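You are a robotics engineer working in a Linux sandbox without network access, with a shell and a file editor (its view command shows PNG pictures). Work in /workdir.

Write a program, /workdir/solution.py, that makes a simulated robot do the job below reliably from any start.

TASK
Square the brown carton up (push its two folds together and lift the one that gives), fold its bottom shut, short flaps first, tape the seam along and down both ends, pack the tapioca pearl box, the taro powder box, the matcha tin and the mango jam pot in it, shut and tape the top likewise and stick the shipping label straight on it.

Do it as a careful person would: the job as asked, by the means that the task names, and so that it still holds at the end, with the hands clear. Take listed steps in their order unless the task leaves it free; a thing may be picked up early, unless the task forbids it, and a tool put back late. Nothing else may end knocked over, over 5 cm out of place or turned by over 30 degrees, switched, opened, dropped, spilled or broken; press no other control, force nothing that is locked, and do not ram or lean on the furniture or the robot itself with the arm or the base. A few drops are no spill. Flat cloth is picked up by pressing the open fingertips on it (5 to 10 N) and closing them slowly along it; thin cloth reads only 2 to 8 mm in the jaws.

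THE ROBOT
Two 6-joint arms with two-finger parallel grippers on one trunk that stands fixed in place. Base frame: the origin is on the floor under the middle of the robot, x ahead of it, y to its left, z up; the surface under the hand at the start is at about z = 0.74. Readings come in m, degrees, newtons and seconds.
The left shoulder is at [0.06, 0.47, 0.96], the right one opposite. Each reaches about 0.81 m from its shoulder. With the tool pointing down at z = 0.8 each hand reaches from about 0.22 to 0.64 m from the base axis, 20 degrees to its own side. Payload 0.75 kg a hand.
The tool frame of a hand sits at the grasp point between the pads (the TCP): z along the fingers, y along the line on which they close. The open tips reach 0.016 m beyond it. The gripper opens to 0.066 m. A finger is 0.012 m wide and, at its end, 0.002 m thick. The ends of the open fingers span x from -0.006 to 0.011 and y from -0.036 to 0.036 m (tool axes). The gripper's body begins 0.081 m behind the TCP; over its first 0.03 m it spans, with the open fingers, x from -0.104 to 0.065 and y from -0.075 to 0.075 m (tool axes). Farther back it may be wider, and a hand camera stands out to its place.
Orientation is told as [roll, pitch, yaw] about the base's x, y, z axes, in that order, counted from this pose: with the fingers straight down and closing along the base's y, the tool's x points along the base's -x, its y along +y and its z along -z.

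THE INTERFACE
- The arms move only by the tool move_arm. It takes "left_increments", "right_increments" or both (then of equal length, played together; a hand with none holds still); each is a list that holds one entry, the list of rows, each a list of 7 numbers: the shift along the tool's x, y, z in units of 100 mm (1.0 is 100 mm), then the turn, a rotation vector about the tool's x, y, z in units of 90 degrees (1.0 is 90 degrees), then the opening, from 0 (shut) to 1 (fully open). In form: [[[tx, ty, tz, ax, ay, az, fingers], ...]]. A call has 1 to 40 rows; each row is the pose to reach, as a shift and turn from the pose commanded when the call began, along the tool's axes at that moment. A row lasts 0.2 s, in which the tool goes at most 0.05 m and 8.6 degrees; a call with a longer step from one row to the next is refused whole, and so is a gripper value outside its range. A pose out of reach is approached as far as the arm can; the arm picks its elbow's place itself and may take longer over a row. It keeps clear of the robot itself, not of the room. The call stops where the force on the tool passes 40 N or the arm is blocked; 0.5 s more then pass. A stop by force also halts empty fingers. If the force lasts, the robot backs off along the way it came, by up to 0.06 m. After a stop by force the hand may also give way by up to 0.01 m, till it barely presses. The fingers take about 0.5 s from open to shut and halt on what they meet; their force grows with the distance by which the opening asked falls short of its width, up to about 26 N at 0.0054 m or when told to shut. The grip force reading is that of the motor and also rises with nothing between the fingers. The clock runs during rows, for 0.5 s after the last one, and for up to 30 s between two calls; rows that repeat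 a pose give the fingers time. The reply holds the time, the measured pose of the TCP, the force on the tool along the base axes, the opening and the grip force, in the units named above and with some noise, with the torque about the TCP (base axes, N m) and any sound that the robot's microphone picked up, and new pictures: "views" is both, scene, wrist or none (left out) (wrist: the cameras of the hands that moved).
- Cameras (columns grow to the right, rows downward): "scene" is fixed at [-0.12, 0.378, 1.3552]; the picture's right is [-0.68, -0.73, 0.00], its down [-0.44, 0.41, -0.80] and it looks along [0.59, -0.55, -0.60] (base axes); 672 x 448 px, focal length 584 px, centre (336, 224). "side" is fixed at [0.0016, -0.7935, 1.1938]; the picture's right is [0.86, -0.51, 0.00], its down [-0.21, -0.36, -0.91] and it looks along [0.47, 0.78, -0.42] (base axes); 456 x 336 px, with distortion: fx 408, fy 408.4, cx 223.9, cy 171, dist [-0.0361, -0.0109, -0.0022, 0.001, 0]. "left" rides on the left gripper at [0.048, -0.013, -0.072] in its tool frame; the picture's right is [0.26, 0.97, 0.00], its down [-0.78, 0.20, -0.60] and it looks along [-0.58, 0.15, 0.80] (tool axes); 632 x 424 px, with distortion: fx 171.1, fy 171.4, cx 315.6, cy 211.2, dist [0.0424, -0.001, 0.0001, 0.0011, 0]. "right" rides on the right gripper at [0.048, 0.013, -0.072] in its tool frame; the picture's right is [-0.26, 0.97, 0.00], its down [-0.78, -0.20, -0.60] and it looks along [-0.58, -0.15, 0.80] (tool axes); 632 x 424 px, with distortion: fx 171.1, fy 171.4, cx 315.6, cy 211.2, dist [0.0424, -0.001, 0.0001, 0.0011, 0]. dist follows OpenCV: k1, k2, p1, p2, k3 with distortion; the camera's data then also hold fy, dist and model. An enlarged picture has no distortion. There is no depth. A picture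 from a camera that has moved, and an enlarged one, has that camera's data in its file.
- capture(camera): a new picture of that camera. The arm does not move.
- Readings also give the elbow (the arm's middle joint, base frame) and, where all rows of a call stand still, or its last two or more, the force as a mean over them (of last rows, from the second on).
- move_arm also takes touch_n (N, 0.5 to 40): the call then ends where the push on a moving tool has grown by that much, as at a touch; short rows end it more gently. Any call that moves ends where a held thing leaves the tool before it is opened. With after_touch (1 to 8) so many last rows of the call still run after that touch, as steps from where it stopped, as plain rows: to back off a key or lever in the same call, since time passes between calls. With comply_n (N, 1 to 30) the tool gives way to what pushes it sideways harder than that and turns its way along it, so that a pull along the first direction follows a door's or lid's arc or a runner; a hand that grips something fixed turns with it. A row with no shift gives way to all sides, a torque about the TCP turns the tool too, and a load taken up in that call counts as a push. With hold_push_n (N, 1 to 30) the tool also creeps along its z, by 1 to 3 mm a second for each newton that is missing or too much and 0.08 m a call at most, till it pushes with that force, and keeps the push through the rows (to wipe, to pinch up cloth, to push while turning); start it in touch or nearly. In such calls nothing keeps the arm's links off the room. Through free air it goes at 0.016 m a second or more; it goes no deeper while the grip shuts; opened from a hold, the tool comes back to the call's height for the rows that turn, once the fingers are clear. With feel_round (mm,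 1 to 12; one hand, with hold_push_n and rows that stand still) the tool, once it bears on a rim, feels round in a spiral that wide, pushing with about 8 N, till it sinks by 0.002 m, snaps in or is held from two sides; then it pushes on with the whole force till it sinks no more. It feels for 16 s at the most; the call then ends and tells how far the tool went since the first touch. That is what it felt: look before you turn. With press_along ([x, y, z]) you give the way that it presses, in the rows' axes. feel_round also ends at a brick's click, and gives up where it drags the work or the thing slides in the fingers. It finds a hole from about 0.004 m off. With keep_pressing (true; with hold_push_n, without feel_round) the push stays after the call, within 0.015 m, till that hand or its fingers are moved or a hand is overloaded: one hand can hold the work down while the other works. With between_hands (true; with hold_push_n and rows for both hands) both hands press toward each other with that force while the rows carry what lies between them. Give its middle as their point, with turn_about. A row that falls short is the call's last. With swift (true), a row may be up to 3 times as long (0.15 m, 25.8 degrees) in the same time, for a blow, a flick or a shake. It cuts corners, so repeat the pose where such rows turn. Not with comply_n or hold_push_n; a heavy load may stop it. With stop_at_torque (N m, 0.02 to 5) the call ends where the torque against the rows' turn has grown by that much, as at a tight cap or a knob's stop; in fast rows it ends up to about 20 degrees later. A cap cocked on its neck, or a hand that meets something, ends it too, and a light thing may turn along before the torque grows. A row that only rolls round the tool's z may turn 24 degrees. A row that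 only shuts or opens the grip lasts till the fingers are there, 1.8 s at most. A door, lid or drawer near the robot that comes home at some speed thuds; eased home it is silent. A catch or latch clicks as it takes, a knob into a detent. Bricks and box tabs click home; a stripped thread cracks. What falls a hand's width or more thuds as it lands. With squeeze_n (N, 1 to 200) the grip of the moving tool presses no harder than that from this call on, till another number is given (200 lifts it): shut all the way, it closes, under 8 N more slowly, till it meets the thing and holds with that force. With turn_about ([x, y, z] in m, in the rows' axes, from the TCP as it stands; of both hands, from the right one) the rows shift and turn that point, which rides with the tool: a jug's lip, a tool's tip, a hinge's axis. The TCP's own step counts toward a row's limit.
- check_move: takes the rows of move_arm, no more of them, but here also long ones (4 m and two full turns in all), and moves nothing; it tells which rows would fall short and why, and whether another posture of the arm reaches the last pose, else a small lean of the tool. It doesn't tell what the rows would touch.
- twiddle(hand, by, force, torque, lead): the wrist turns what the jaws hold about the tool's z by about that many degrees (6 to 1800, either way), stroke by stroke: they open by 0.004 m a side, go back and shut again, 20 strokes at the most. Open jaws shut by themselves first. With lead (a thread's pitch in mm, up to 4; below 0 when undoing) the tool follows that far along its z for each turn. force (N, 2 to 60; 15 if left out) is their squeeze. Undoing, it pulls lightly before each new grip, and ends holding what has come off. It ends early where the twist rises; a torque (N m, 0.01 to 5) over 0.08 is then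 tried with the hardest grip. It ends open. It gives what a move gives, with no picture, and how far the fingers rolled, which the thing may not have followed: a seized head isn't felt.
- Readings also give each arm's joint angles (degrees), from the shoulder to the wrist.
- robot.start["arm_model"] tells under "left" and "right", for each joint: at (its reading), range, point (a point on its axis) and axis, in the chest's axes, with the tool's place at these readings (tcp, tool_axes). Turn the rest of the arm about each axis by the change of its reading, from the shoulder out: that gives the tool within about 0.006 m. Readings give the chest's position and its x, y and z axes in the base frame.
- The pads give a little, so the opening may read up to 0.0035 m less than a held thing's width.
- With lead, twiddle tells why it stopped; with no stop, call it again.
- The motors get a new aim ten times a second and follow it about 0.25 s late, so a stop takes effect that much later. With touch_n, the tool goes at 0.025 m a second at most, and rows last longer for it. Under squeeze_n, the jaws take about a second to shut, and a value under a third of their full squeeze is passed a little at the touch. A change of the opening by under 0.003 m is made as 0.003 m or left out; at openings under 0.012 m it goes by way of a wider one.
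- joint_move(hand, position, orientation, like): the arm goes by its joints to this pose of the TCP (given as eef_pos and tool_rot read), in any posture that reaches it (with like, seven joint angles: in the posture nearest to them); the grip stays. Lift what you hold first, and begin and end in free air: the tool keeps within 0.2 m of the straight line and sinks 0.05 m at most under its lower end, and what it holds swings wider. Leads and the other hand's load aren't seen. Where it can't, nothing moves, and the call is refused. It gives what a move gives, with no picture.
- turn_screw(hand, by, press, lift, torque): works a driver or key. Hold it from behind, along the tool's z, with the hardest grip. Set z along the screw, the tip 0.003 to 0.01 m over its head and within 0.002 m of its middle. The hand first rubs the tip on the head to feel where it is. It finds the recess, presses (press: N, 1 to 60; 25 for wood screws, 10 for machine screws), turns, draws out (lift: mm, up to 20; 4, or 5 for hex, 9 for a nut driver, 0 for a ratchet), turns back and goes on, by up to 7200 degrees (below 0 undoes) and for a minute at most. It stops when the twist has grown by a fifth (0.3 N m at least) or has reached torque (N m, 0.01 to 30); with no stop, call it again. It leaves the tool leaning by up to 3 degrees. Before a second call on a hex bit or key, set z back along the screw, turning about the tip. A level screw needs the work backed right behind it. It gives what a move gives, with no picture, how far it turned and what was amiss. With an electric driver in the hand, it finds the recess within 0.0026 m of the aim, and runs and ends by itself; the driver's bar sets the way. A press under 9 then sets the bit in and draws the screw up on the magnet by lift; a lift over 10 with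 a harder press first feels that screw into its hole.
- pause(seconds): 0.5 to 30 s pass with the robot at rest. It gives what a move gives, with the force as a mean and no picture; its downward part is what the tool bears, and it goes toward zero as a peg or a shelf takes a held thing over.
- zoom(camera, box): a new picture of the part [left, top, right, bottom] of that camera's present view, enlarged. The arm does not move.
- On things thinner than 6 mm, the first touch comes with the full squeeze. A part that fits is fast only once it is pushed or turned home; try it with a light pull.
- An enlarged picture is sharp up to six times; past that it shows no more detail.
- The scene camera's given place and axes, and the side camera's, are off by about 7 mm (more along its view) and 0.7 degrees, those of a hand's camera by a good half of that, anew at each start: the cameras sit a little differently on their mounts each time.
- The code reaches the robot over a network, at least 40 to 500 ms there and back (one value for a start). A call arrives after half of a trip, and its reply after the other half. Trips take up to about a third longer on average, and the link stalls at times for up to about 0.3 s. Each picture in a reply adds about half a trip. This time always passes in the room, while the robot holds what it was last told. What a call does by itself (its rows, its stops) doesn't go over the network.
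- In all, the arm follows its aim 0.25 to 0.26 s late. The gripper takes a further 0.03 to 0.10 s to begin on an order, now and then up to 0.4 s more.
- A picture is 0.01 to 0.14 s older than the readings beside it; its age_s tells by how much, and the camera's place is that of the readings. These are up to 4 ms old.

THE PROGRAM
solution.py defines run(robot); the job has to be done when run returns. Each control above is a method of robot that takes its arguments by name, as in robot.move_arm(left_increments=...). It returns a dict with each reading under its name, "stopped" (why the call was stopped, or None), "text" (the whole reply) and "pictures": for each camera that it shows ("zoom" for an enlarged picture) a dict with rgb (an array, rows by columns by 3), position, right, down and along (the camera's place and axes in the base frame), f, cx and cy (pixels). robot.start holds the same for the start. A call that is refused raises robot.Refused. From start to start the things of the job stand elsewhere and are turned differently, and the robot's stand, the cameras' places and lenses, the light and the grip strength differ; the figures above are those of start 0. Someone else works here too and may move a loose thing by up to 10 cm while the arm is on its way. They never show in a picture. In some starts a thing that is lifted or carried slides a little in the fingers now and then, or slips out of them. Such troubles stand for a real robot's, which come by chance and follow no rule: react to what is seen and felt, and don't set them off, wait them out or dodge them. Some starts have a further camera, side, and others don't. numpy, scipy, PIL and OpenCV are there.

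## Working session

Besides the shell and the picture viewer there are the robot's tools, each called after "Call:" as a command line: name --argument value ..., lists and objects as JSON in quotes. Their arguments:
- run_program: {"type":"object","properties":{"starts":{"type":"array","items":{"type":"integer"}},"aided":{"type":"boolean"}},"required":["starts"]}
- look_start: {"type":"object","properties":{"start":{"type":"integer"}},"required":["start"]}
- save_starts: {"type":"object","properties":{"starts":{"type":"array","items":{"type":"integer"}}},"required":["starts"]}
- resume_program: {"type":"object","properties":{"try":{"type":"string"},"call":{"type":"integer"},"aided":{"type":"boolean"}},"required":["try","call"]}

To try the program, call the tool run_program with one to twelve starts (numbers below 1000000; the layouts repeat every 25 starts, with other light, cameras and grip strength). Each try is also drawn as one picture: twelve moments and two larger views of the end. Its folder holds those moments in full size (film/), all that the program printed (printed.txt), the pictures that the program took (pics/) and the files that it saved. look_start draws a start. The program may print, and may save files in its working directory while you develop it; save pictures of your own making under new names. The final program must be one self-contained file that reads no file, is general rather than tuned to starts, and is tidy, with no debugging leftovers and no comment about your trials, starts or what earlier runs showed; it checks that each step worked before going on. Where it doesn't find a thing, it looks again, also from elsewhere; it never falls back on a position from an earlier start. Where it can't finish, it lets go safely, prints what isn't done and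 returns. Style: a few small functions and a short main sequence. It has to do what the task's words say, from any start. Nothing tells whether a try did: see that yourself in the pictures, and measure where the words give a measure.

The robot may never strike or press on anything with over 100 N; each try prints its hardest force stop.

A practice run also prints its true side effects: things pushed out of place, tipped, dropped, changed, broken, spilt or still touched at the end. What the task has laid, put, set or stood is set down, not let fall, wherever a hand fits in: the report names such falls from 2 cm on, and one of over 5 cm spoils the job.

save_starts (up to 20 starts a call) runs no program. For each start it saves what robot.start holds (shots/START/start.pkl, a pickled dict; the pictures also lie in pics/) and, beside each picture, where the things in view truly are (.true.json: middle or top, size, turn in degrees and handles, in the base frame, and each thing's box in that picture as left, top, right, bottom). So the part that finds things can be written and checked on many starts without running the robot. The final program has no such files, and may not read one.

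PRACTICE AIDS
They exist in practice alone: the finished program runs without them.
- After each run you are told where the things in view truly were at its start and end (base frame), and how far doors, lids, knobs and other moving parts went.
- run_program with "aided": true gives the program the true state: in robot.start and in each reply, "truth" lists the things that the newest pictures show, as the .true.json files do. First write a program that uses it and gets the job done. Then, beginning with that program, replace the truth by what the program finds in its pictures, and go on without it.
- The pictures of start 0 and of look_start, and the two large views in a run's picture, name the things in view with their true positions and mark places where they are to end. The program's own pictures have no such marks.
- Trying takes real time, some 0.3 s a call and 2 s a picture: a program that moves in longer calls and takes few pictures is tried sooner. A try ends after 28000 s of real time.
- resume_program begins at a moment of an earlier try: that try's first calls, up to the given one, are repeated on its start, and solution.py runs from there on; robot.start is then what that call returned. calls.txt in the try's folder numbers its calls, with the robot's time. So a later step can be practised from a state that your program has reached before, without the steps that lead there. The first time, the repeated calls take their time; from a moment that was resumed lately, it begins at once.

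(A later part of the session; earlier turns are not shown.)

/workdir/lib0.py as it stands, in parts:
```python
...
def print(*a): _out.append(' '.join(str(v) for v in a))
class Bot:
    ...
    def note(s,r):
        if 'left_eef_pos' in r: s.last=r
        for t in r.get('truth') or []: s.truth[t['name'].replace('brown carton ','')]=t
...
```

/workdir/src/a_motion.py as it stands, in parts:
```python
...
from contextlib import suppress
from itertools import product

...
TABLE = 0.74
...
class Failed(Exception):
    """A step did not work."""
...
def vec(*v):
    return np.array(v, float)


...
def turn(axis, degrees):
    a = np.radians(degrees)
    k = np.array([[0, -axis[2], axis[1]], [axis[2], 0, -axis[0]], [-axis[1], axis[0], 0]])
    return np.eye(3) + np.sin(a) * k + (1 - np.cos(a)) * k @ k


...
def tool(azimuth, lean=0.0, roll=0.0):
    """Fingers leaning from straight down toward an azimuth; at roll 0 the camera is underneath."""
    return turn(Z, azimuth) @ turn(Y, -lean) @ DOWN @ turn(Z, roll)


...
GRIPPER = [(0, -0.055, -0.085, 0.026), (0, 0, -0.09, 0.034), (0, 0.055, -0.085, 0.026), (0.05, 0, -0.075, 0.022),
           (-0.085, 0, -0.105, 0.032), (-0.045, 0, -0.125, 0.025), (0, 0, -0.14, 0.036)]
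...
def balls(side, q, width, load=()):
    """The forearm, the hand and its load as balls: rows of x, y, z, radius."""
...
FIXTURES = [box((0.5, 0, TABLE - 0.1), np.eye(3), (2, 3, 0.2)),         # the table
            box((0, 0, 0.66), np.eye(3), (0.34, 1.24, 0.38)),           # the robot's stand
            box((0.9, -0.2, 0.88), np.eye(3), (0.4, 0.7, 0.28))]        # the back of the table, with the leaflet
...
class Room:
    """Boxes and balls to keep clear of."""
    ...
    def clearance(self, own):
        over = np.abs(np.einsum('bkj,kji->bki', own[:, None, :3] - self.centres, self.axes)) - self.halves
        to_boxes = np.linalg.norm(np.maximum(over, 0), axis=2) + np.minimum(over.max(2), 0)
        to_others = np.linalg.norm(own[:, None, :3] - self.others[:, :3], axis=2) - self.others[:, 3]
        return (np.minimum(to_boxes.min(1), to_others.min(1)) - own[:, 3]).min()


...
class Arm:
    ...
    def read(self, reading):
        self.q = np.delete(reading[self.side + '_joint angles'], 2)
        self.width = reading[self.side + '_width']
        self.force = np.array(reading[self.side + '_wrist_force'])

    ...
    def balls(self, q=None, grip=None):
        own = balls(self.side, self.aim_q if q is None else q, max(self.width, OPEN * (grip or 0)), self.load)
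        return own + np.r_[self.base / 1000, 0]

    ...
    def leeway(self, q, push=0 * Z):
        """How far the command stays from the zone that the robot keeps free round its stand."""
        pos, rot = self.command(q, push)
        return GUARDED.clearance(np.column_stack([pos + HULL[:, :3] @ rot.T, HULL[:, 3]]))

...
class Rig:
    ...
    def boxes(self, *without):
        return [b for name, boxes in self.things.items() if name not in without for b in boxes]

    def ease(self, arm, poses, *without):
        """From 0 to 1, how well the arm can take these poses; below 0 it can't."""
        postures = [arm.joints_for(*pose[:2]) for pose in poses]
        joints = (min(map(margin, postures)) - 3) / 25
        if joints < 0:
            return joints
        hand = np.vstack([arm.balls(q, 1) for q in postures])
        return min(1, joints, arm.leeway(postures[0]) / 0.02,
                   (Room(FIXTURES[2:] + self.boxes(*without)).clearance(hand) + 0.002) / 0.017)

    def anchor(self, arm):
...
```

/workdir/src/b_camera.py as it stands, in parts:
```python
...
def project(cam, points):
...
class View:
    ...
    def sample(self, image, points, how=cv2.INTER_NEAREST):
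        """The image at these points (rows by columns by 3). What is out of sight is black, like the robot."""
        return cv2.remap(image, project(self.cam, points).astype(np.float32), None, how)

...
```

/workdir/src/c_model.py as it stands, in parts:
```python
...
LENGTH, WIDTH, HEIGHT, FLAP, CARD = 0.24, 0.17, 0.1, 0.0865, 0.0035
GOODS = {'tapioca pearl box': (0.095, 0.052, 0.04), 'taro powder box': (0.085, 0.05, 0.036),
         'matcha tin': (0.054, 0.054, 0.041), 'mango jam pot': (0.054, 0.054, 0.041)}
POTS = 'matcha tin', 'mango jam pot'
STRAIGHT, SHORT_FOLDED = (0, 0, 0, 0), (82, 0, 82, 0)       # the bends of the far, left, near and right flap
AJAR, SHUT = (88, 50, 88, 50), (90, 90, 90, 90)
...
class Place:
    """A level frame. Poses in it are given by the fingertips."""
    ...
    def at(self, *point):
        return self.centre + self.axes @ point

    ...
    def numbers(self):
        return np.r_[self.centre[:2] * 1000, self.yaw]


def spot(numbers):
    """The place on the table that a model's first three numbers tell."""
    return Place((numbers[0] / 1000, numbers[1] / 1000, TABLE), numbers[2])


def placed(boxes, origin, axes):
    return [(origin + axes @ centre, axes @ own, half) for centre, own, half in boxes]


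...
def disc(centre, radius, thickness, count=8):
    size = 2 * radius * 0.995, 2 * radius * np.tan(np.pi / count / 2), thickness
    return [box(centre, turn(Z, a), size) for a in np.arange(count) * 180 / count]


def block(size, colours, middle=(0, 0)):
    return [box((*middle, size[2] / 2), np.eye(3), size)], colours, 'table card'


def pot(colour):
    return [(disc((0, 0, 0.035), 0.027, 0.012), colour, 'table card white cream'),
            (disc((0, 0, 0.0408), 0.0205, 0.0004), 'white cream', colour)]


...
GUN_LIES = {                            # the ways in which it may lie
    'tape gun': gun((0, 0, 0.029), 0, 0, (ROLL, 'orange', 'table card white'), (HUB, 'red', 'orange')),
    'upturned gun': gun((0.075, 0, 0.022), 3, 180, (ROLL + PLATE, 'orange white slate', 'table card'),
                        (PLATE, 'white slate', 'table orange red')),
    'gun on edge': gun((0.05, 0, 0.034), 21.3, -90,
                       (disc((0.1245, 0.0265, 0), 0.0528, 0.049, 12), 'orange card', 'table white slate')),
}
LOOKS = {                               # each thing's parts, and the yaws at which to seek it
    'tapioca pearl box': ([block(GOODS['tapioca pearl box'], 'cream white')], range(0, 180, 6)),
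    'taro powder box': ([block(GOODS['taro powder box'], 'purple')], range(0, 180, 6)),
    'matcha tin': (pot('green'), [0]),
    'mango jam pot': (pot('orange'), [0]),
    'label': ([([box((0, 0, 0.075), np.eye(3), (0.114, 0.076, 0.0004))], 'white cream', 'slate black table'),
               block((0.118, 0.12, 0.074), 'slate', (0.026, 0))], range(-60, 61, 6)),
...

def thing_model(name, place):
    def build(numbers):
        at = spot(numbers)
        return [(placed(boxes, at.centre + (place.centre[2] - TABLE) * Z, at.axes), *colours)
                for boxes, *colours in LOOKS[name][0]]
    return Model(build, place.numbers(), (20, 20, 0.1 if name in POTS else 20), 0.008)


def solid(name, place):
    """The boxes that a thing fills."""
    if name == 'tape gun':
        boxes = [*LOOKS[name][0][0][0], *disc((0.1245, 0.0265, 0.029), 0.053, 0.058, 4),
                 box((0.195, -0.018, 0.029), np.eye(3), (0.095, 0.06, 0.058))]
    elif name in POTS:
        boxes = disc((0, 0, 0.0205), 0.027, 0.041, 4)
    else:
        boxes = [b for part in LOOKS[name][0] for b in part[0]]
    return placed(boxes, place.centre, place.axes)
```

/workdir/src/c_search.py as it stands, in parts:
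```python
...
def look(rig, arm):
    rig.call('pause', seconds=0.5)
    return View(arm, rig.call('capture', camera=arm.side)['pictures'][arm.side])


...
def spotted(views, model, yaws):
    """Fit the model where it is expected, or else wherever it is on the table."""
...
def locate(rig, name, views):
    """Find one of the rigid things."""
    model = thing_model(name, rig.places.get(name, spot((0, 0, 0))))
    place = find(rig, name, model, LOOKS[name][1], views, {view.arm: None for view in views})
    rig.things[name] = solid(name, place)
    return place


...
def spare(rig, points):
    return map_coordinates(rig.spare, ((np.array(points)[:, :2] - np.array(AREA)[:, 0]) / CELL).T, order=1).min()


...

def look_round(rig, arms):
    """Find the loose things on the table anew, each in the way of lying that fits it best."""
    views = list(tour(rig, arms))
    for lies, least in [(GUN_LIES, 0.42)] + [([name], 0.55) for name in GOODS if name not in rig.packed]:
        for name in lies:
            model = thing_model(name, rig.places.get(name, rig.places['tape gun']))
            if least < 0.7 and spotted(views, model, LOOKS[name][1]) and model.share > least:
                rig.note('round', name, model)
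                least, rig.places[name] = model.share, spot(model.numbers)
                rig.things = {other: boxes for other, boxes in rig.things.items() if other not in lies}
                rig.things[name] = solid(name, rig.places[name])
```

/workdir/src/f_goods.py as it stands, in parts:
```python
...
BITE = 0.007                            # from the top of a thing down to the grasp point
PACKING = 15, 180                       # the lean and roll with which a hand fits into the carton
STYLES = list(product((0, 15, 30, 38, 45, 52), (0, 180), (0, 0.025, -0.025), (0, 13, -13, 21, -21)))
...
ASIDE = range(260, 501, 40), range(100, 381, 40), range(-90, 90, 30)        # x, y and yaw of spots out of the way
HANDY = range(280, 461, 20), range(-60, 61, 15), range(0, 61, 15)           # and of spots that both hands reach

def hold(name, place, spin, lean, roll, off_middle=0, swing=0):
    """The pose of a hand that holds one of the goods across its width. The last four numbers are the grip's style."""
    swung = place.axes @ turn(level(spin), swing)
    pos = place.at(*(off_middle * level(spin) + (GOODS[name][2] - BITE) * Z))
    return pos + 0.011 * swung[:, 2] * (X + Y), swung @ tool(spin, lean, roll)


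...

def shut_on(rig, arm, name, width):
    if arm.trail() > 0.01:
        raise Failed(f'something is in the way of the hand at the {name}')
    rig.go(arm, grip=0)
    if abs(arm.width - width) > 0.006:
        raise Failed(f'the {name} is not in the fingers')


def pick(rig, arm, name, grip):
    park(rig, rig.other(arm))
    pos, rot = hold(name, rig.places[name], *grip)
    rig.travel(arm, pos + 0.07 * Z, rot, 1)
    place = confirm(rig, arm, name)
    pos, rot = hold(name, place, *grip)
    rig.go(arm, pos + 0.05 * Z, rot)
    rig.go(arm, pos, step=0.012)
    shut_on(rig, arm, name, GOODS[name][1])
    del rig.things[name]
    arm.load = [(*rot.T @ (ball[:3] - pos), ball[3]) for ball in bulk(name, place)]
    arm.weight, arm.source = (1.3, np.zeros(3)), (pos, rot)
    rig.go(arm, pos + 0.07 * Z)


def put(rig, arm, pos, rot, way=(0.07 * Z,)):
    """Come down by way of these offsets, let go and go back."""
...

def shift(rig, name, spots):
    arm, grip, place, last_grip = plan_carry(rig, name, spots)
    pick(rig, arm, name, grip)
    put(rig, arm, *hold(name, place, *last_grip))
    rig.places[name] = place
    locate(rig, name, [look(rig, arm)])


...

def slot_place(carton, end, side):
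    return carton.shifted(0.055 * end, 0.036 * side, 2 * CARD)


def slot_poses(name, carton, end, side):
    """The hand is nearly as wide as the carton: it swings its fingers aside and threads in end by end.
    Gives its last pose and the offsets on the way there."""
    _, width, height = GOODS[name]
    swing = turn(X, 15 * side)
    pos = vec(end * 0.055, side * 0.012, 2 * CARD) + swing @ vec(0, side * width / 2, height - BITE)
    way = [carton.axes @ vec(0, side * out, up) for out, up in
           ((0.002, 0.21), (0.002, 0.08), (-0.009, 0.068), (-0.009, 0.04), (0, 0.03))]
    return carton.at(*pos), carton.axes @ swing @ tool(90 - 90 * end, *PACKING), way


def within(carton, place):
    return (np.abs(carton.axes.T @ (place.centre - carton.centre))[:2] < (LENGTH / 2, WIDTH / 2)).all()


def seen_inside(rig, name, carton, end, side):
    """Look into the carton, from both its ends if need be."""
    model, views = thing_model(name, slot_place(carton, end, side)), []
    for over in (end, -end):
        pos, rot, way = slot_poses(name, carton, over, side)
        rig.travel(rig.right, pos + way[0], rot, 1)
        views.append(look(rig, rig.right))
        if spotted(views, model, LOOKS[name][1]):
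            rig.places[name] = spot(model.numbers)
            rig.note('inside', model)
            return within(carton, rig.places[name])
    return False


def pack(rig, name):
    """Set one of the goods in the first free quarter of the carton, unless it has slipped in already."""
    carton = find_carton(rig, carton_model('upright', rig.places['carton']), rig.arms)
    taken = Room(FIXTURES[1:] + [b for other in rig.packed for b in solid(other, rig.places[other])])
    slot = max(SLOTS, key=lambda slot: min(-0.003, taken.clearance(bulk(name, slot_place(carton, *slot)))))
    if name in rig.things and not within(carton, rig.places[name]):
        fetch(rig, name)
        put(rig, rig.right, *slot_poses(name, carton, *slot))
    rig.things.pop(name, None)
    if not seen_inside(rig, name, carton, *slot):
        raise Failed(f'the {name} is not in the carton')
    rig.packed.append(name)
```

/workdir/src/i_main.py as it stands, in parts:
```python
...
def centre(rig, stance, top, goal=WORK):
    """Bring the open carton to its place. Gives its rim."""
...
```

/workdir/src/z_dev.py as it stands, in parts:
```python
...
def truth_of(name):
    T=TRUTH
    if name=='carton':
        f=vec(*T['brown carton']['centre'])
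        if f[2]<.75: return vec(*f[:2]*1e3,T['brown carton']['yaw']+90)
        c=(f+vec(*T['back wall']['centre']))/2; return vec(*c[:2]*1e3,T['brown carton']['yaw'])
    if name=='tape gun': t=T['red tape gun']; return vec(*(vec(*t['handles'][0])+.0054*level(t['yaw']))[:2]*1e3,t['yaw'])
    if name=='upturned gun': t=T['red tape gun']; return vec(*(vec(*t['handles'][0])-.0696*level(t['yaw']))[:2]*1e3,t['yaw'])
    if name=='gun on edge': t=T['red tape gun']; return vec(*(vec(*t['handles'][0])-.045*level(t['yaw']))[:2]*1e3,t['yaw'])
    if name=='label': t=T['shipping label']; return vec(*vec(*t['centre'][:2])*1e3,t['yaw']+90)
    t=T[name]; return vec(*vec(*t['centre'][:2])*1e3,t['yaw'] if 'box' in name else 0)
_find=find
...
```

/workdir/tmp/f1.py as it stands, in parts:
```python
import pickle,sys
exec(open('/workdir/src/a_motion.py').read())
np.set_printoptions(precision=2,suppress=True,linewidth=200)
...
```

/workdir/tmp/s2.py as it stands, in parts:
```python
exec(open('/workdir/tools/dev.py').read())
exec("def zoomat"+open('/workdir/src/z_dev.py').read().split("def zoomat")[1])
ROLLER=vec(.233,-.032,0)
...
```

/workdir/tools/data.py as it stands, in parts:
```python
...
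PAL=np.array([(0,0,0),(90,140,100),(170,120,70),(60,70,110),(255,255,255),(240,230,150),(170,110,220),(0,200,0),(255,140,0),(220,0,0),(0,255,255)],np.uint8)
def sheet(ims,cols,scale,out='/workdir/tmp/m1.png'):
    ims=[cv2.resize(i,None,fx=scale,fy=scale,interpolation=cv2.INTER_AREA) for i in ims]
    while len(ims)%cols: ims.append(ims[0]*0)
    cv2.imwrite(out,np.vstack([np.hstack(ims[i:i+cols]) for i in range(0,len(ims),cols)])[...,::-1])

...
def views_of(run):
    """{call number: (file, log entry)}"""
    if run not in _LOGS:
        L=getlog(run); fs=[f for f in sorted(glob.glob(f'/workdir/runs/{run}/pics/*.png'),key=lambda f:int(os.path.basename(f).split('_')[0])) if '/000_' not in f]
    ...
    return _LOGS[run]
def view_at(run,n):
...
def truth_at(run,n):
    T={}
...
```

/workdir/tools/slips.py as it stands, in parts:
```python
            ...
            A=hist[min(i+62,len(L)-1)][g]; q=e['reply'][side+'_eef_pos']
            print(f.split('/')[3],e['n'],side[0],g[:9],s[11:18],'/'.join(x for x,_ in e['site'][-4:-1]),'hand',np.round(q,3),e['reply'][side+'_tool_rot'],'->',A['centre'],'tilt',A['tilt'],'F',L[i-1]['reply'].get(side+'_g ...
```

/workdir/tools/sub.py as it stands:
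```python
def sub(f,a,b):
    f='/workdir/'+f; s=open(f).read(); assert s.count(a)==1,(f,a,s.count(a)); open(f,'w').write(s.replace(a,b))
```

```bash
cd /workdir && cat src/b_camera.py
```

```text
# ---------------------------------------------------------------- cameras

PIXEL = 1 / 171                         # radians
CELL = 0.004
AREA = (0.16, 0.76), (-0.82, 0.5)       # the part of the table on which things may be
ARM_ERRORS = {'base': vec(5, 2.5, 2.5), 'offset': vec(1, 0.5, 0.5, 3, 2, 3), 'mount': vec(3, 3, 4, 0.4, 0.4, 0.4)}
COLOURS = {                             # log red/green, log blue/green and log green, against the table's
    'black': ((0.11, 0.1, -1.6), (0.15, 0.15, 0.35)),
    'table': ((0, 0, -0.15), (0.05, 0.055, 0.45)),
    'card': ((0.33, -0.21, -0.3), (0.06, 0.07, 0.55)),
    'slate': ((0.07, 0.17, -0.7), (0.05, 0.06, 0.3)),
    'white': ((0.13, 0.09, 0.3), (0.045, 0.05, 0.4)),
    'cream': ((0.17, -0.01, 0.3), (0.045, 0.045, 0.45)),
    'purple': ((0.22, 0.33, 0), (0.08, 0.09, 0.6)),
    'green': ((-0.18, -0.5, -0.5), (0.12, 0.2, 0.6)),
    'orange': ((0.53, -0.7, -0.3), (0.09, 0.25, 0.6)),
    'red': ((1.1, 0.03, -0.9), (0.25, 0.15, 0.6)),
}


def project(cam, points):
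    d = np.asarray(points) - cam['position']
    depth = np.maximum(d @ cam['along'], 1e-3)
    x, y = d @ cam['right'] / depth, d @ cam['down'] / depth
    if 'dist' in cam:
        k1, k2, p1, p2, _ = cam['dist']
        r2 = np.minimum(x * x + y * y, 8)
        scale = 1 + k1 * r2 + k2 * r2 * r2
        x, y = (x * scale + 2 * p1 * x * y + p2 * (r2 + 2 * x * x),
                y * scale + p1 * (r2 + 2 * y * y) + 2 * p2 * x * y)
    return np.stack([cam['f'] * x + cam['cx'], cam.get('fy', cam['f']) * y + cam['cy']], -1)


class View:
    """A picture from a hand's camera, with each pixel sorted by its colour."""

    def __init__(self, arm, picture):
        self.arm, self.q, self.cam = arm, arm.q, dict(picture)
        pos, rot = chain(arm.side, arm.q)[2:]
        self.seat = rot.T @ (picture['position'] - pos)
        self.seat_axes = rot.T @ np.column_stack([picture[key] for key in ('right', 'down', 'along')])
        self.locate()
        self.rgb = picture['rgb'].astype(np.float32)
        r, g, b = np.log(cv2.GaussianBlur(self.rgb, (0, 0), 0.7) + 3).transpose(2, 0, 1)
        self.tones = np.dstack([r - g, b - g, g])
        if arm.table is None:
            tones = self.sample(self.tones, grid((0.27, 0.6), (-0.55, 0.3), TABLE)).reshape(-1, 3)
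            tones = tones[tones[:, 2] > np.log(60)]
            green = tones[:, 0] + tones[:, 1] / 2
            arm.table = np.median(tones[green < np.percentile(green, 35)], axis=0)
        self.tones -= arm.table
        misfit = [np.square((self.tones - np.float32(mean)) / np.float32(spread)) @ np.ones(3, np.float32)
                  for mean, spread in COLOURS.values()]
        self.colours = np.argmin(misfit, axis=0).astype(np.uint8)
        self.colours[np.min(misfit, axis=0) > 16] = len(COLOURS)

    def locate(self):
        pos, rot = self.arm.tool_at(self.q + self.arm.offset)
        self.eye = pos + rot @ (self.seat + self.arm.mount[:3] / 1000)
        self.axes = rot @ rotmat(np.radians(self.arm.mount[3:])) @ self.seat_axes
        self.cam.update(zip(('position', 'right', 'down', 'along'), (self.eye, *self.axes.T)))

    def sample(self, image, points, how=cv2.INTER_NEAREST):
        """The image at these points (rows by columns by 3). What is out of sight is black, like the robot."""
        return cv2.remap(image, project(self.cam, points).astype(np.float32), None, how)

    def weight(self, points):
        """Near views count for more."""
        return (0.4 / np.linalg.norm(points - self.eye, axis=-1)) ** 4


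def palette(names):
    return np.array([name in names.split() for name in [*COLOURS, 'other']])


def grid(xs, ys, z):
    return np.dstack(np.broadcast_arrays(np.arange(*xs, CELL)[:, None], np.arange(*ys, CELL), z))


def hits(eye, points, boxes):
    """For the rays from the eye through the points, whether they meet each of the boxes."""
    centres, axes, halves = boxes
    start = np.einsum('kj,kji->ki', eye - centres, axes)
    way = np.tensordot(points - eye, axes, (-1, 1)) + 1e-12
    middle, half = -start / way, halves / np.abs(way)
    return (middle + half).min(-1) > np.maximum((middle - half).max(-1), 0)


class Model:
    """What a thing looks like. build(numbers) gives its parts: boxes, their colours and the colours round them.
    The numbers are millimetres and degrees; spread tells how far off they may be."""

    def __init__(self, build, numbers, spread, spacing=0.012):
        self.build, self.numbers, self.spread = build, np.array(numbers, float), np.array(spread, float)
        parts = build(self.numbers)
        self.owner = np.repeat(range(len(parts)), [len(part[0]) for part in parts])
        self.inside, self.outside = (np.array([palette(part[k]) for part in parts]) for k in (1, 2))
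        counts = (2 * self.boxes(self.numbers)[2] / spacing + 0.5).astype(int)
        self.marks = np.array([(k, axis, *np.roll(((2 * t + 1) / count - 1, u, v), axis))
                               for (k, axis), count in np.ndenumerate(counts)
                               for t in range(count) for u in (-1, 1) for v in (-1, 1)])
        self.box, self.axis = self.marks[:, :2].T.astype(int)
        self.part = self.owner[self.box]

    def boxes(self, numbers):
        return [np.array(column) for column in zip(*(b for part in self.build(numbers) for b in part[0]))]

    def edges(self, numbers):
        """Marks on the boxes' edges, and the edges' directions."""
        centres, axes, halves = (column[self.box] for column in self.boxes(numbers))
        return (centres + np.einsum('kij,kj->ki', axes, halves * self.marks[:, 2:]),
                axes[np.arange(len(axes)), :, self.axis])


def seek(views, model, yaws):
    """Try the model at every place on the table and keep the one at which its rims show their colours best."""
    here = np.r_[0, 0, 0, model.numbers[3:]]
    (points, ways), (centres, axes, halves) = model.edges(here), model.boxes(here)
    out = np.cross(ways, Z)
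    out *= np.sign(((points - centres[model.box]) * out).sum(1))[:, None]
    covered = np.abs(np.einsum('pkj,kji->pki', (points + 0.004 * out)[:, None] - centres, axes)) < halves + 1e-4
    rim = (np.abs(ways[:, 2]) < 0.4) & ~(covered.all(2) & (model.owner == model.part[:, None])).any(1)
    levels = np.round(points[:, 2] / 0.008)
    layers = []
    for part, height in set(zip(model.part[rim], levels[rim])):
        own = rim & (model.part == part) & (levels == height)
        cells = grid(*AREA, points[own, 2].mean())
        seen = np.array([view.sample(view.colours, cells) for view in views])
        weights = (seen > 0) * np.array([view.weight(cells) for view in views])
        for colours, shift in ((model.inside[part], -0.003), (model.outside[part], 0.005)):
            share = (colours[seen] * weights).sum(0) / (weights.sum(0) + 0.5)
            layers.append((share.astype(np.float32), (points + shift * out)[own],
                           own.sum() / (rim & (model.part == part)).sum(), part * 2 + (shift > 0)))
    best, size = (-1,), int(np.linalg.norm(points[:, :2], axis=1).max() / CELL) + 4
    for yaw in yaws:
        totals = np.zeros((2 * len(model.inside), *share.shape))
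        for share, spots, weight, k in layers:
            kernel = np.zeros((2 * size + 1,) * 2, np.float32)
            taps = np.round(turn(Z, yaw)[:2] @ spots.T / CELL).astype(int) + size
            np.add.at(kernel, tuple(taps), weight / len(spots))
            totals[k] += cv2.filter2D(share, -1, kernel, borderType=cv2.BORDER_CONSTANT)
        merit = np.exp(np.log(totals + 0.05).mean(0))
        best = max(best, (merit.max(), *grid(*AREA, 0)[np.unravel_index(merit.argmax(), merit.shape)][:2] * 1000, yaw))
    model.numbers[:3] = best[1:]
    return best[0]


def outline(view, model, reach):
    """Seek the model's outline within so many pixels. Gives the marks found, for each the plane through the
    eye in which it was seen, and how many marks were in sight."""
    boxes, (points, ways) = model.boxes(model.numbers), model.edges(model.numbers)
    rays = points - view.eye
    across = np.cross(rays, ways)
    across *= PIXEL * np.linalg.norm(rays, axis=1)[:, None] / np.linalg.norm(across, axis=1)[:, None]
    across *= np.sign(((points - boxes[0][model.box]) * across).sum(1))[:, None]
    marks = np.arange(len(points))
    for shift in (0.05, 1.5, 3, -1.5):
        met = hits(view.eye, (points + shift * across)[marks], boxes) & (model.owner == model.part[marks, None])
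        marks = marks[met.any(1) == (shift < 0)]
    if not len(marks):
        return marks, np.zeros((0, 3)), 0
    steps = np.arange(-reach - 3, reach + 3.1, 0.5)
    line = points[marks, None] + across[marks, None] * steps[:, None]
    seen = view.sample(view.colours, line)
    inner, outer = (uniform_filter1d(colours[model.part[marks, None], seen] * 1.0, 4)
                    for colours in (model.inside, model.outside))
    merit = inner[:, 2:-10] * outer[:, 11:-1]
    rows, k = np.arange(len(marks)), np.argmax(gaussian_filter1d(merit, 1) - 0.3 * np.abs(steps[6:-6]) / reach, 1)
    rgb = view.sample(view.rgb, line, cv2.INTER_LINEAR)[rows[:, None], k[:, None] + np.arange(13)]
    start, end = rgb[:, :3].mean(1, keepdims=True), rgb[:, -3:].mean(1, keepdims=True)
    contrast = start - end              # mostly one of hue, since a thing's rim is often shaded
    contrast -= 0.9 * start * (contrast * start).sum(2, keepdims=True) / ((start ** 2).sum(2, keepdims=True) + 1)
    share = np.clip(((rgb - end) * contrast).sum(2) / (((start - end) * contrast).sum(2) + 1), -0.2, 1.2)
    shift = steps[k + 6] + (share[:, 2:-2].sum(1) - 4.5) / 2
    planes = np.cross(rays[marks] + across[marks] * shift[:, None], ways[marks]) @ view.axes
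    good = merit[rows, k] > 0.5
    return marks[good], planes[good] / np.linalg.norm(planes[good], axis=1)[:, None], (good | (seen > 0).all(1)).sum()


def fit(views, model, reaches=(8, 4, 2, 2), arms=()):
    """Bring the model's outline onto the pictures; the errors of these arms are found along with it.
    Notes the share of the outline that agrees, and the doubt left in each number."""
    owners = [(model, 'numbers', model.numbers, model.spread)]
    owners += [(arm, key, 0 * spread, spread) for arm in arms for key, spread in ARM_ERRORS.items()]
    guess, spread = (np.concatenate([owner[k] for owner in owners]) for k in (2, 3))

    def misfit(x):
        for (owner, key, *_), part in zip(owners, np.split(x, np.cumsum([len(o[2]) for o in owners]))):
            setattr(owner, key, part)
        for view in views if arms else ():
            view.locate()
        points = model.edges(model.numbers)[0]
        rays = np.vstack([(points[m] - view.eye) @ view.axes for view, m in zip(views, marks)])
        return (rays * np.vstack(planes)).sum(1) / np.linalg.norm(rays, axis=1) / PIXEL

    x = np.concatenate([getattr(owner, key) for owner, key, *_ in owners])
    for reach in reaches:
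        marks, planes, counts = zip(*(outline(view, model, reach) for view in views))
        slopes = np.array([misfit(x + 0.01 * step) for step in np.eye(len(x))])
        errors = misfit(x)
        slopes, change = (slopes - errors).T / 0.01, np.zeros(len(x))
        for scale in np.geomspace(reach, reach / 5, 8):
            weighted = slopes.T / (1 + ((errors + slopes @ change) / scale) ** 2) / (reach / 2) ** 2
            doubt = np.linalg.inv(weighted @ slopes + np.diag(spread ** -2.0))
            change = doubt @ ((guess - x) / spread ** 2 - weighted @ errors)
        x = x + change
        agree = np.split(np.abs(misfit(x)) < 1, np.cumsum([len(m) for m in marks])[:-1])
    model.found = marks, planes
    weights = np.array([view.weight(model.boxes(model.numbers)[0].mean(0)) for view in views])
    model.share = weights @ [a.sum() for a in agree] / (weights @ counts + 1)
    model.doubt = np.sqrt(np.diag(doubt))[:len(model.numbers)]
```

```bash
cd /workdir && sed -i "s/e\['site'\]\[-4:-1\]/e.get('site',[])[-4:-1]/" tools/slips.py && python3 tools/slips.py '[01][01789]*' 2>&1 | grep -v "^11[0-3]" | cut -c1-220; grep -h "left the tool\|slip" runs/108*/calls.txt | head
```

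```text
096_start14 358 l taro powd row 8 (  hand [0.312 0.037 0.883] [-5.1, -0.3, -64.0] -> [0.329, 0.057, 0.758] tilt 0 F 33.8
098_start0 471 r tapioca p row 4 (  hand [ 0.464 -0.026  0.848] [1.5, 18.1, -174.6] -> [0.418, -0.199, 0.767] tilt 0 F 25.8
098_start0 827 r red tape  row 6 (  hand [ 0.43  -0.575  0.817] [4.0, 40.5, -160.7] -> [0.468, -0.556, 0.769] tilt 0 F 25.4
101_start0 323 l tapioca p row 1 (  hand [0.345 0.182 0.844] [-1.4, 14.1, -4.0] -> [0.329, 0.184, 0.76] tilt 0 F 0.0
102_start12 342 l tapioca p row 8 ( shift/put/travel hand [0.328 0.218 0.859] [-1.0, -2.2, 40.2] -> [0.306, 0.23, 0.76] tilt 0 F 31.1
102_start3 370 l taro powd row 1 ( shift/put/travel hand [0.41  0.243 0.842] [0.5, -2.5, -97.9] -> [0.408, 0.248, 0.758] tilt 0 F 0.1
104_start19 254 r red tape  row 8 ( rest_gun/put_gun_down/travel hand [ 0.487 -0.474  1.005] [29.4, 35.3, -101.2] -> [0.459, -0.626, 0.769] tilt 0 F 21.6
104_start19 497 r mango jam row 4 ( pack/put/travel hand [0.337 0.047 0.955] [-19.0, 22.7, -164.7] -> [0.281, -0.21, 0.768] tilt 0 F 21.5
106_start102 563 r red tape  row 10  seal/attempt/take_gun hand [ 0.414 -0.645  0.896] [-2.0, 41.9, 177.3] -> [0.422, -0.676, 0.769] tilt 0 F 33.9
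106_start104 376 l taro powd row 6 ( shift/put/travel hand [0.295 0.047 0.882] [2.6, -6.5, -87.7] -> [0.274, 0.053, 0.758] tilt 0 F 28.4
106_start113 426 l taro powd row 4 ( shift/pick/go hand [0.316 0.11  0.838] [1.7, 0.0, -106.0] -> [0.308, 0.118, 0.758] tilt 0 F 33.0
106_start113 683 r red tape  row 5 ( attempt/take_gun/travel hand [ 0.465 -0.602  0.926] [19.9, 42.6, -138.6] -> [0.456, -0.628, 0.769] tilt 0 F None
107_start102 563 r red tape  row 10  seal/attempt/take_gun hand [ 0.414 -0.646  0.897] [-2.0, 42.2, 177.5] -> [0.455, -0.63, 0.865] tilt 14 F 33.2
109_start213 338 r tapioca p row 5 ( pack/put/travel hand [0.344 0.008 0.993] [-13.9, 21.0, -172.9] -> [0.413, -0.19, 0.767] tilt 0 F 33.3
109_start310 260 r red tape  row 20  attempt/take_gun/travel hand [ 0.543 -0.437  1.08 ] [53.9, -2.1, -39.9] -> [0.565, -0.424, 0.767] tilt 176 F None
109_start312 604 r red tape  row 13  return_gun/put_gun_down/travel hand [ 0.411 -0.651  0.884] [-0.5, 43.4, 176.7] -> [0.451, -0.709, 0.769] tilt 0 F 20.0
109_start320 385 r taro powd row 7 ( pack/put/travel hand [0.308 0.05  0.99 ] [-8.7, 29.1, -148.7] -> [0.388, -0.257, 0.765] tilt 0 F 28.1
114_start12 281 r red tape  row 4 ( steps/attempt/put_gun_down hand [ 0.41  -0.652  0.842] [-0.4, 43.1, 176.6] -> [0.462, -0.623, 0.769] tilt 0 F 31.4
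114_start310 404 l matcha ti row 5 ( fetch/shift/put hand [ 0.363 -0.005  0.797] [-0.8, -32.6, -87.0] -> [0.358, 0.03, 0.766] tilt 88 F 24.8
114_start7 444 l mango jam row 5 ( fetch/shift/put hand [0.319 0.025 0.787] [-1.0, -12.1, -27.6] -> [0.279, 0.033, 0.767] tilt 88 F 29.9
```

```bash
cd /workdir && cat > tmp/pv.py <<'E'
exec(open('/workdir/tools/data.py').read())
ims=[]
for run,name,lo,hi in(('114_start7','mango jam pot',445,515),('114_start310','matcha tin',405,475)):
    t=truth_at(run,hi)[name]; c=vec(*t['centre'])+(.007,.003,0); print(t)
    V=[view_at(run,n) for n in views_of(run) if lo<n<hi]
    V=[v for v in V if (v.sample(v.colours,c[None,None])>0).all()]
    V.sort(key=lambda v:np.linalg.norm(v.eye-c)); row=[];row2=[]
    for v in V[:8]:
        u=np.clip(project(v.cam,c),30,(602,394)).astype(int); s=np.s_[u[1]-30:u[1]+30,u[0]-30:u[0]+30]
        row.append(cv2.resize(v.cam['rgb'][s],None,fx=3,fy=3,interpolation=cv2.INTER_CUBIC)); row2.append(cv2.resize(PAL[v.colours[s]],None,fx=3,fy=3,interpolation=cv2.INTER_NEAREST))
    while len(row)<8: row.append(row[0]*0); row2.append(row[0]*0)
    ims+=row+row2
sheet(ims,8,1)
E
python3 tmp/pv.py
```

```text
{'name': 'mango jam pot', 'centre': [0.279, 0.033, 0.767], 'size': [0.054, 0.054, 0.041], 'yaw': 60.0, 'tilt': 88, 'foot_top_z': [0.728, 0.805]}
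{'name': 'matcha tin', 'centre': [0.358, 0.03, 0.766], 'size': [0.054, 0.054, 0.041], 'yaw': -166.0, 'tilt': 88, 'foot_top_z': [0.735, 0.798]}
```

View /workdir/tmp/m1.png

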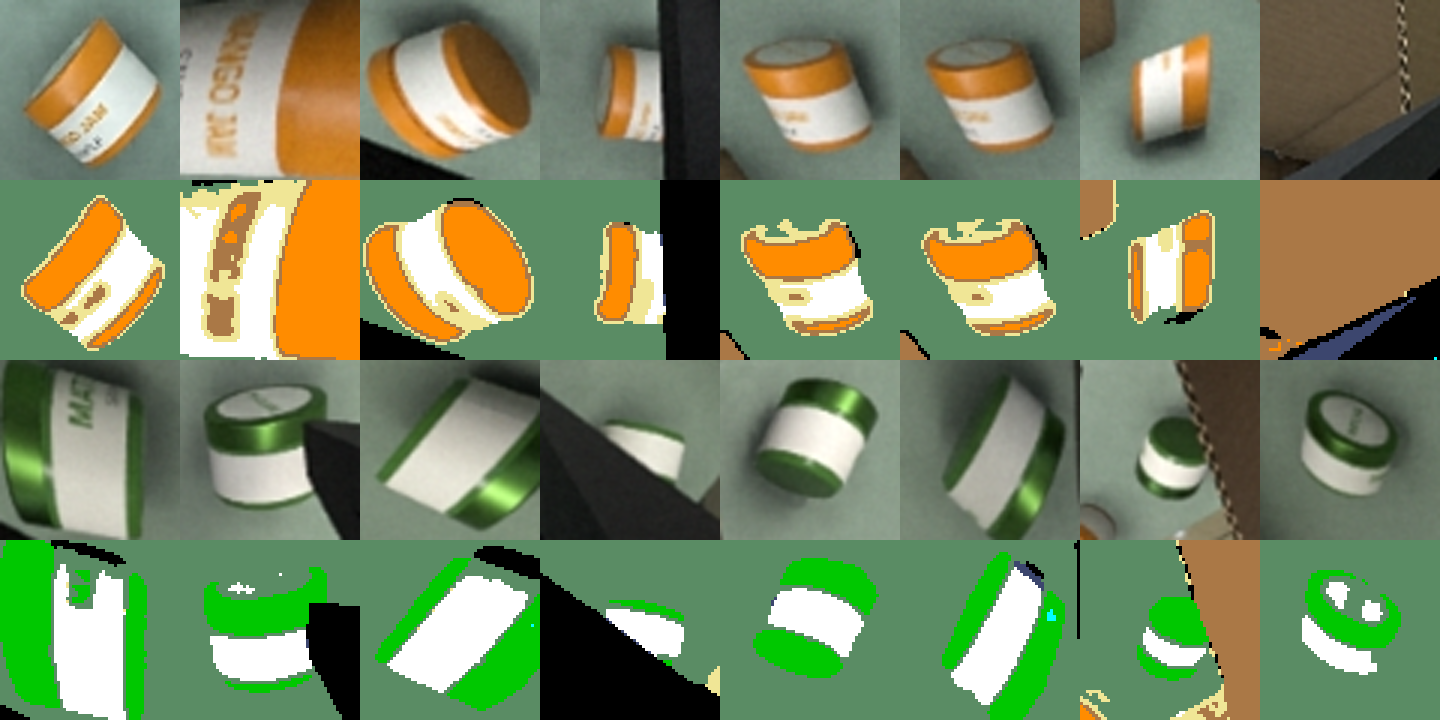

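```bash
cd /workdir && grep -n "\.ease(\|GOODS\[\|POTS" src/*.py | grep -v z_dev | cut -c1-150 && cat > tmp/ed.py <<'E'
exec(open('/workdir/tools/sub.py').read())
f='src/c_model.py'
sub(f,'''GOODS = {'tapioca pearl box': (0.095, 0.052, 0.04), 'taro powder box': (0.085, 0.05, 0.036),
         'matcha tin': (0.054, 0.054, 0.041), 'mango jam pot': (0.054, 0.054, 0.041)}
POTS = 'matcha tin', 'mango jam pot'
''','''BOXES = {'tapioca pearl box': ('cream white', 0.095, 0.052, 0.04), 'taro powder box': ('purple', 0.085, 0.05, 0.036)}
POTS = {'matcha tin': ('green', 0.054, 0.054, 0.041), 'mango jam pot': ('orange', 0.054, 0.054, 0.041)}
GOODS = BOXES | POTS
''')
sub(f,'''def pot(colour):
    return [(disc((0, 0, 0.035), 0.027, 0.012), colour, 'table card white cream'),
            (disc((0, 0, 0.0408), 0.0205, 0.0004), 'white cream', colour)]
''','''def lies(name, colour, length, width, height):
    """The ways in which one of the goods may lie, each a quarter turn from the last: its size, parts and yaws."""
    def slices(size, tip, *spans):
        return [b for low, high, radius in spans for b in
                placed(disc(((low + high - height) / 2 * Z), radius, high - low), size[2] / 2 * Z, turn(Y, tip))]

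    upright, tipped = (length, width, height), (height, width, length)
    if name in BOXES:
        return {name + how: (size, [block(size, colour)], range(0, 180, 6)) for how, size in
                (('', upright), (' on its end', tipped), (' on its side', (length, height, width)))}
    foot, jar, lid, sticker = (0, 0.004, 0.026), (0, 0.029, 0.026), (0.029, 0.041, 0.027), (0.0406, 0.041, 0.0205)
    plain, whole = (colour, 'table card white cream'), (colour + ' white cream', 'table card')
    return {name + how: (size, [(slices(size, tip, *spans), *colours) for colours, *spans in parts], yaws)
            for how, size, tip, yaws, *parts in
            (('', upright, 0, [0], (plain, lid), (('white cream', colour), sticker)),
             (' on its side', tipped, -90, range(-180, 180, 10), (whole, jar, lid), (plain, lid)),
             (' on its lid', upright, 180, [0], (whole, jar, lid), (plain, foot)))}
''')
sub(f,'''LOOKS = {                               # each thing's parts, and the yaws at which to seek it
    'tapioca pearl box': ([block(GOODS['tapioca pearl box'], 'cream white')], range(0, 180, 6)),
    'taro powder box': ([block(GOODS['taro powder box'], 'purple')], range(0, 180, 6)),
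    'matcha tin': (pot('green'), [0]),
    'mango jam pot': (pot('orange'), [0]),
''','''LIES = {name: lies(name, *GOODS[name]) for name in GOODS}
SIZES = {lie: size for name in GOODS for lie, (size, *_) in LIES[name].items()}
LOOKS = {                               # each thing's parts, and the yaws at which to seek it
    **{lie: looks for name in GOODS for lie, (_, *looks) in LIES[name].items()},
''')
sub(f,"(20, 20, 0.1 if name in POTS else 20)","(20, 20, 0.1 if is_round(name) else 20)")
sub(f,'''def thing_model(name, place):
''','''def is_round(name):
    return len(LOOKS[name][1]) == 1


def thing_model(name, place):
''')
sub(f,"    elif name in POTS:\n","    elif is_round(name):\n")
f='src/c_search.py'
sub(f,'''    for lies, least in [(GUN_LIES, 0.42)] + [([name], 0.55) for name in GOODS if name not in rig.packed]:
        for name in lies:
            model = thing_model(name, rig.places.get(name, rig.places['tape gun']))
''','''    for ways, least in [(GUN_LIES, 0.42)] + [(LIES[name], 0.55) for name in GOODS if name not in rig.packed]:
        for name in ways:
            model = thing_model(name, rig.places.get(name, spot((0, 0, 0))))
''')
sub(f,"if other not in lies}","if other not in ways}")
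f='src/a_motion.py'
sub(f,'''        return min(1, joints, arm.leeway(postures[0]) / 0.02,
                   (Room(FIXTURES[2:] + self.boxes(*without)).clearance(hand) + 0.002) / 0.017)
''','''        gap = min(Room(FIXTURES[2:] + self.boxes(*without)).clearance(hand),
                  (hand[:len(GRIPPER)] @ (0, 0, 1, -1)).min() - TABLE)
        return min(1, joints, arm.leeway(postures[0]) / 0.02, (gap + 0.002) / 0.017)
''')
f='src/f_goods.py'
s=open('/workdir/'+f).read()
a=s.index('def hold('); b=s.index('def shut_on')
s=s[:a].rstrip('\n')+'''
ANYWHERE = range(280, 481, 50), range(-40, 361, 50), range(0, 360, 30)


def hold(name, place, spin, lean, roll, off_middle=0, swing=0, tip=0):
    """The pose of a hand that holds one of the goods across its width, and has tipped it forward by that much.
    What has fallen over is held near an upper edge. Lean, roll, off_middle and swing are the style of a grip."""
    half, axes = vec(*SIZES[name]) / 2, place.axes @ turn(Z, spin) @ turn(Y, tip)
    point = vec(off_middle, 0, half[2] - BITE) if name in GOODS else (np.maximum(half, 0.027) - 0.022) * (Z - X)
    pos = place.at(0, 0, half[0 if tip else 2]) + axes @ (point - 0.011 * np.sin(np.radians(swing)) * Y)
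    return pos, axes @ turn(X, swing) @ tool(0, lean, roll)


def bulk(name, place):
    """One of the goods as balls."""
    half = vec(*SIZES[name]) / 2
    return np.array([(*place.at(*(half * Z + end * np.maximum(half - 0.026, 0))), 0.033) for end in (-1, 1)])


def free_spots(rig, name, xs, ys, yaws, merit=1.0):
    """(merit, place) for the places at which the thing has room."""
    room, places = Room(rig.boxes(name)), [spot(n) for n in product(xs, ys, [0] if is_round(name) else yaws)]
    gaps = [min(room.clearance(bulk(name, place)), spare(rig, bulk(name, place)) - 0.025) for place in places]
    return [(min(merit, gap / 0.025), place) for gap, place in zip(gaps, places) if gap > 0]


def best_grip(rig, arm, name, place, style):
    """(ease, grip) for the best of the grips of this style."""
    def ease(grip):
        pos, rot = hold(name, place, *grip)
        return rig.ease(arm, [(pos + up * Z, rot) for up in (0, 0.025, 0.048, 0.07)], name), grip

    spins = range(0, 360, 15) if is_round(name) else (0, 180) if ' box' in name else (0,)
    return max(ease((spin, *style)) for spin in spins)


def plan_carry(rig, name, spots, tip):
    """The best arm, grip, spot and grip at that spot, for bringing a thing to one of the spots."""
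    styles = [style for style in STYLES if style[0] >= 0.4 * tip and (name in BOXES or not style[2])]
    takes = [(*best_grip(rig, arm, name, rig.places[name], style), arm) for arm in rig.arms for style in styles]
    takes = [(take * (1 - abs(grip[3]) / 0.035) * (1 - abs(grip[4]) / 30), grip, arm)
             for take, grip, arm in takes if take > 0]
    best, plan = 0, None
    for take, grip, arm in sorted(takes, key=lambda take: 0.002 * take[1][1] - take[0]):
        for merit, place in sorted(spots, key=lambda spot: -spot[0]):
            if take * merit > 1.1 * best:
                leave, last_grip = best_grip(rig, arm, name, place, (*grip[1:4], 0, tip))
                if take * min(merit, leave) > best:
                    best, plan = take * min(merit, leave), (arm, grip, place, last_grip)
    if not plan:
        raise Failed(f'the {name} is out of reach')
    return plan


'''+s[b:]
a=s.index('def shift('); b=s.index('def slot_place')
s=s[:a]+'''def shift(rig, name, spots, then=None):
    """Bring a thing to one of the spots; a quarter turn on the way makes it lie as `then`."""
    arm, grip, place, last_grip = plan_carry(rig, name, spots, 90 if then else 0)
    rig.note('plan', name, arm.side, grip, place.numbers(), last_grip)
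    pick(rig, arm, name, grip)
    put(rig, arm, *hold(name, place, *last_grip))
    then = then or name
    rig.places[then] = Place(place.centre, place.yaw + last_grip[0] + 90 * (SIZES[then][1] != SIZES[name][1]))
    locate(rig, then, [look(rig, arm)])


def bring_in_reach(rig, name, arms, style, area):
    """Shift a thing, unless one of these arms can take it in this style where it is."""
    def ease(place):
        return max(best_grip(rig, arm, name, place, style)[0] for arm in arms)

    if ease(rig.places[name]) < 0.4:
        shift(rig, name, [(min(merit, ease(place)), place) for merit, place in free_spots(rig, name, *area)])


def set_upright(rig, name):
    """If it has fallen over, turn it back by quarter turns."""
    for lie, then in pairwise(reversed(LIES[name])):
        if lie in rig.things:
            bring_in_reach(rig, lie, rig.arms, (52, 0), ANYWHERE)
            shift(rig, lie, free_spots(rig, lie, *ANYWHERE), then)


def clear_way(rig, zone):
    """Move the goods that are in the zone aside, if need be from hand to hand by way of the table."""
    for name in GOODS:
        set_upright(rig, name)
    for _ in range(10):
        blocking = [name for name in GOODS if Room(zone).clearance(bulk(name, rig.places[name])) < 0]
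        if not blocking:
            return
        name = max(blocking, key=lambda name: rig.places[name].centre[1])
        shift(rig, name, free_spots(rig, name, *ASIDE) + free_spots(rig, name, *HANDY, 0.2))
    raise Failed('there is no room for the carton')


def fetch(rig, name):
    """Take one of the goods with the right hand's packing grip."""
    set_upright(rig, name)
    bring_in_reach(rig, name, [rig.right], PACKING, HANDY)
    ease, grip = best_grip(rig, rig.right, name, rig.places[name], PACKING)
    if ease < 0:
        raise Failed(f'the {name} is out of reach')
    pick(rig, rig.right, name, grip)


'''+s[b:]
open('/workdir/'+f,'w').write(s)
sub(f,"GOODS[name][1])","SIZES[name][1])")
sub(f,"_, width, height = GOODS[name]","_, width, height = SIZES[name]")
sub(f,'''    model, views = thing_model(name, slot_place(carton, end, side)), []
    for over in (end, -end):
''','''    views = []
    for over, ways in ((end, [name]), (-end, LIES[name])):
''')
sub(f,'''        if spotted(views, model, LOOKS[name][1]):
            rig.places[name] = spot(model.numbers)
            rig.note('inside', model)
            return within(carton, rig.places[name])
''','''        for lie in ways:
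            model = thing_model(lie, slot_place(carton, end, side))
            if spotted(views, model, LOOKS[lie][1]) and within(carton, spot(model.numbers)):
                rig.note('inside', lie, model)
                rig.places[name] = spot(model.numbers)
                return True
''')
sub(f,'''    if name in rig.things and not within(carton, rig.places[name]):
        fetch(rig, name)
        put(rig, rig.right, *slot_poses(name, carton, *slot))
    rig.things.pop(name, None)
''','''    if any(lie in rig.things and not within(carton, rig.places[lie]) for lie in LIES[name]):
        fetch(rig, name)
        put(rig, rig.right, *slot_poses(name, carton, *slot))
    forget(rig, LIES[name])
''')
f='src/c_search.py'
sub(f,'''                rig.things = {other: boxes for other, boxes in rig.things.items() if other not in ways}
''','''                forget(rig, ways)
''')
sub(f,'''def look_round(rig, arms):''','''def forget(rig, names):
    rig.things = {name: boxes for name, boxes in rig.things.items() if name not in names}


def look_round(rig, arms):''')
sub('src/a_motion.py','from itertools import product','from itertools import pairwise, product')
sub('src/z_dev.py',"    t=T[name]; return","    t=T[name.split(' on its')[0]]; return")
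E
python3 tmp/ed.py && head -8 src/a_motion.py && python3 -c "
exec(open('tools/dev.py').read())
for k,v in LOOKS.items(): print(k,SIZES.get(k),len(thing_model(k,spot((0,0,0))).marks))
print(LOOKS['matcha tin'][0][0][0][0],LOOKS['matcha tin'][0][1][0][0])"
```

```text
src/c_model.py:8:POTS = 'matcha tin', 'mango jam pot'
src/c_model.py:116:    'tapioca pearl box': ([block(GOODS['tapioca pearl box'], 'cream white')], range(0, 180, 6)),
src/c_model.py:117:    'taro powder box': ([block(GOODS['taro powder box'], 'purple')], range(0, 180, 6)),
src/c_model.py:131:    return Model(build, place.numbers(), (20, 20, 0.1 if name in POTS else 20), 0.008)
src/c_model.py:139:    elif name in POTS:
src/f_goods.py:16:    pos = place.at(*(off_middle * level(spin) + (GOODS[name][2] - BITE) * Z))
src/f_goods.py:22:    length, width, height = GOODS[name]
src/f_goods.py:28:    room, places = Room(rig.boxes(name)), [spot(n) for n in product(xs, ys, [0] if name in POTS else yaws)]
src/f_goods.py:37:        return rig.ease(arm, [(pos + up * Z, rot) for up in (0, 0.025, 0.048, 0.07)], name), grip
src/f_goods.py:39:    return max(ease((spin, *style)) for spin in range(0, 360, 15 if name in POTS else 180))
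src/f_goods.py:44:    styles = [style for style in STYLES if not (style[2] and name in POTS)]
src/f_goods.py:76:    shut_on(rig, arm, name, GOODS[name][1])
src/f_goods.py:132:    _, width, height = GOODS[name]
import re
from contextlib import suppress
from itertools import pairwise, product

import cv2
import numpy as np
from scipy.ndimage import (binary_closing, binary_opening, distance_transform_edt, gaussian_filter1d,
                           map_coordinates, uniform_filter1d)
tapioca pearl box (0.095, 0.052, 0.04) 96
tapioca pearl box on its end (0.04, 0.052, 0.095) 96
tapioca pearl box on its side (0.095, 0.04, 0.052) 96
taro powder box (0.085, 0.05, 0.036) 88
taro powder box on its end (0.036, 0.05, 0.085) 88
taro powder box on its side (0.085, 0.036, 0.05) 88
matcha tin (0.054, 0.054, 0.041) 512
matcha tin on its side (0.041, 0.054, 0.054) 992
matcha tin on its lid (0.054, 0.054, 0.041) 928
mango jam pot (0.054, 0.054, 0.041) 512
mango jam pot on its side (0.041, 0.054, 0.054) 992
mango jam pot on its lid (0.054, 0.054, 0.041) 928
label None 252
tape gun None 1624
upturned gun None 1608
gun on edge None 1096
(array([0.   , 0.   , 0.035]), array([[1., 0., 0.],
       [0., 1., 0.],
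       [0., 0., 1.]]), array([0.027, 0.005, 0.006])) (array([0.   , 0.   , 0.041]), array([[1., 0., 0.],
       [0., 1., 0.],
       [0., 0., 1.]]), array([0.02 , 0.004, 0.   ]))
```

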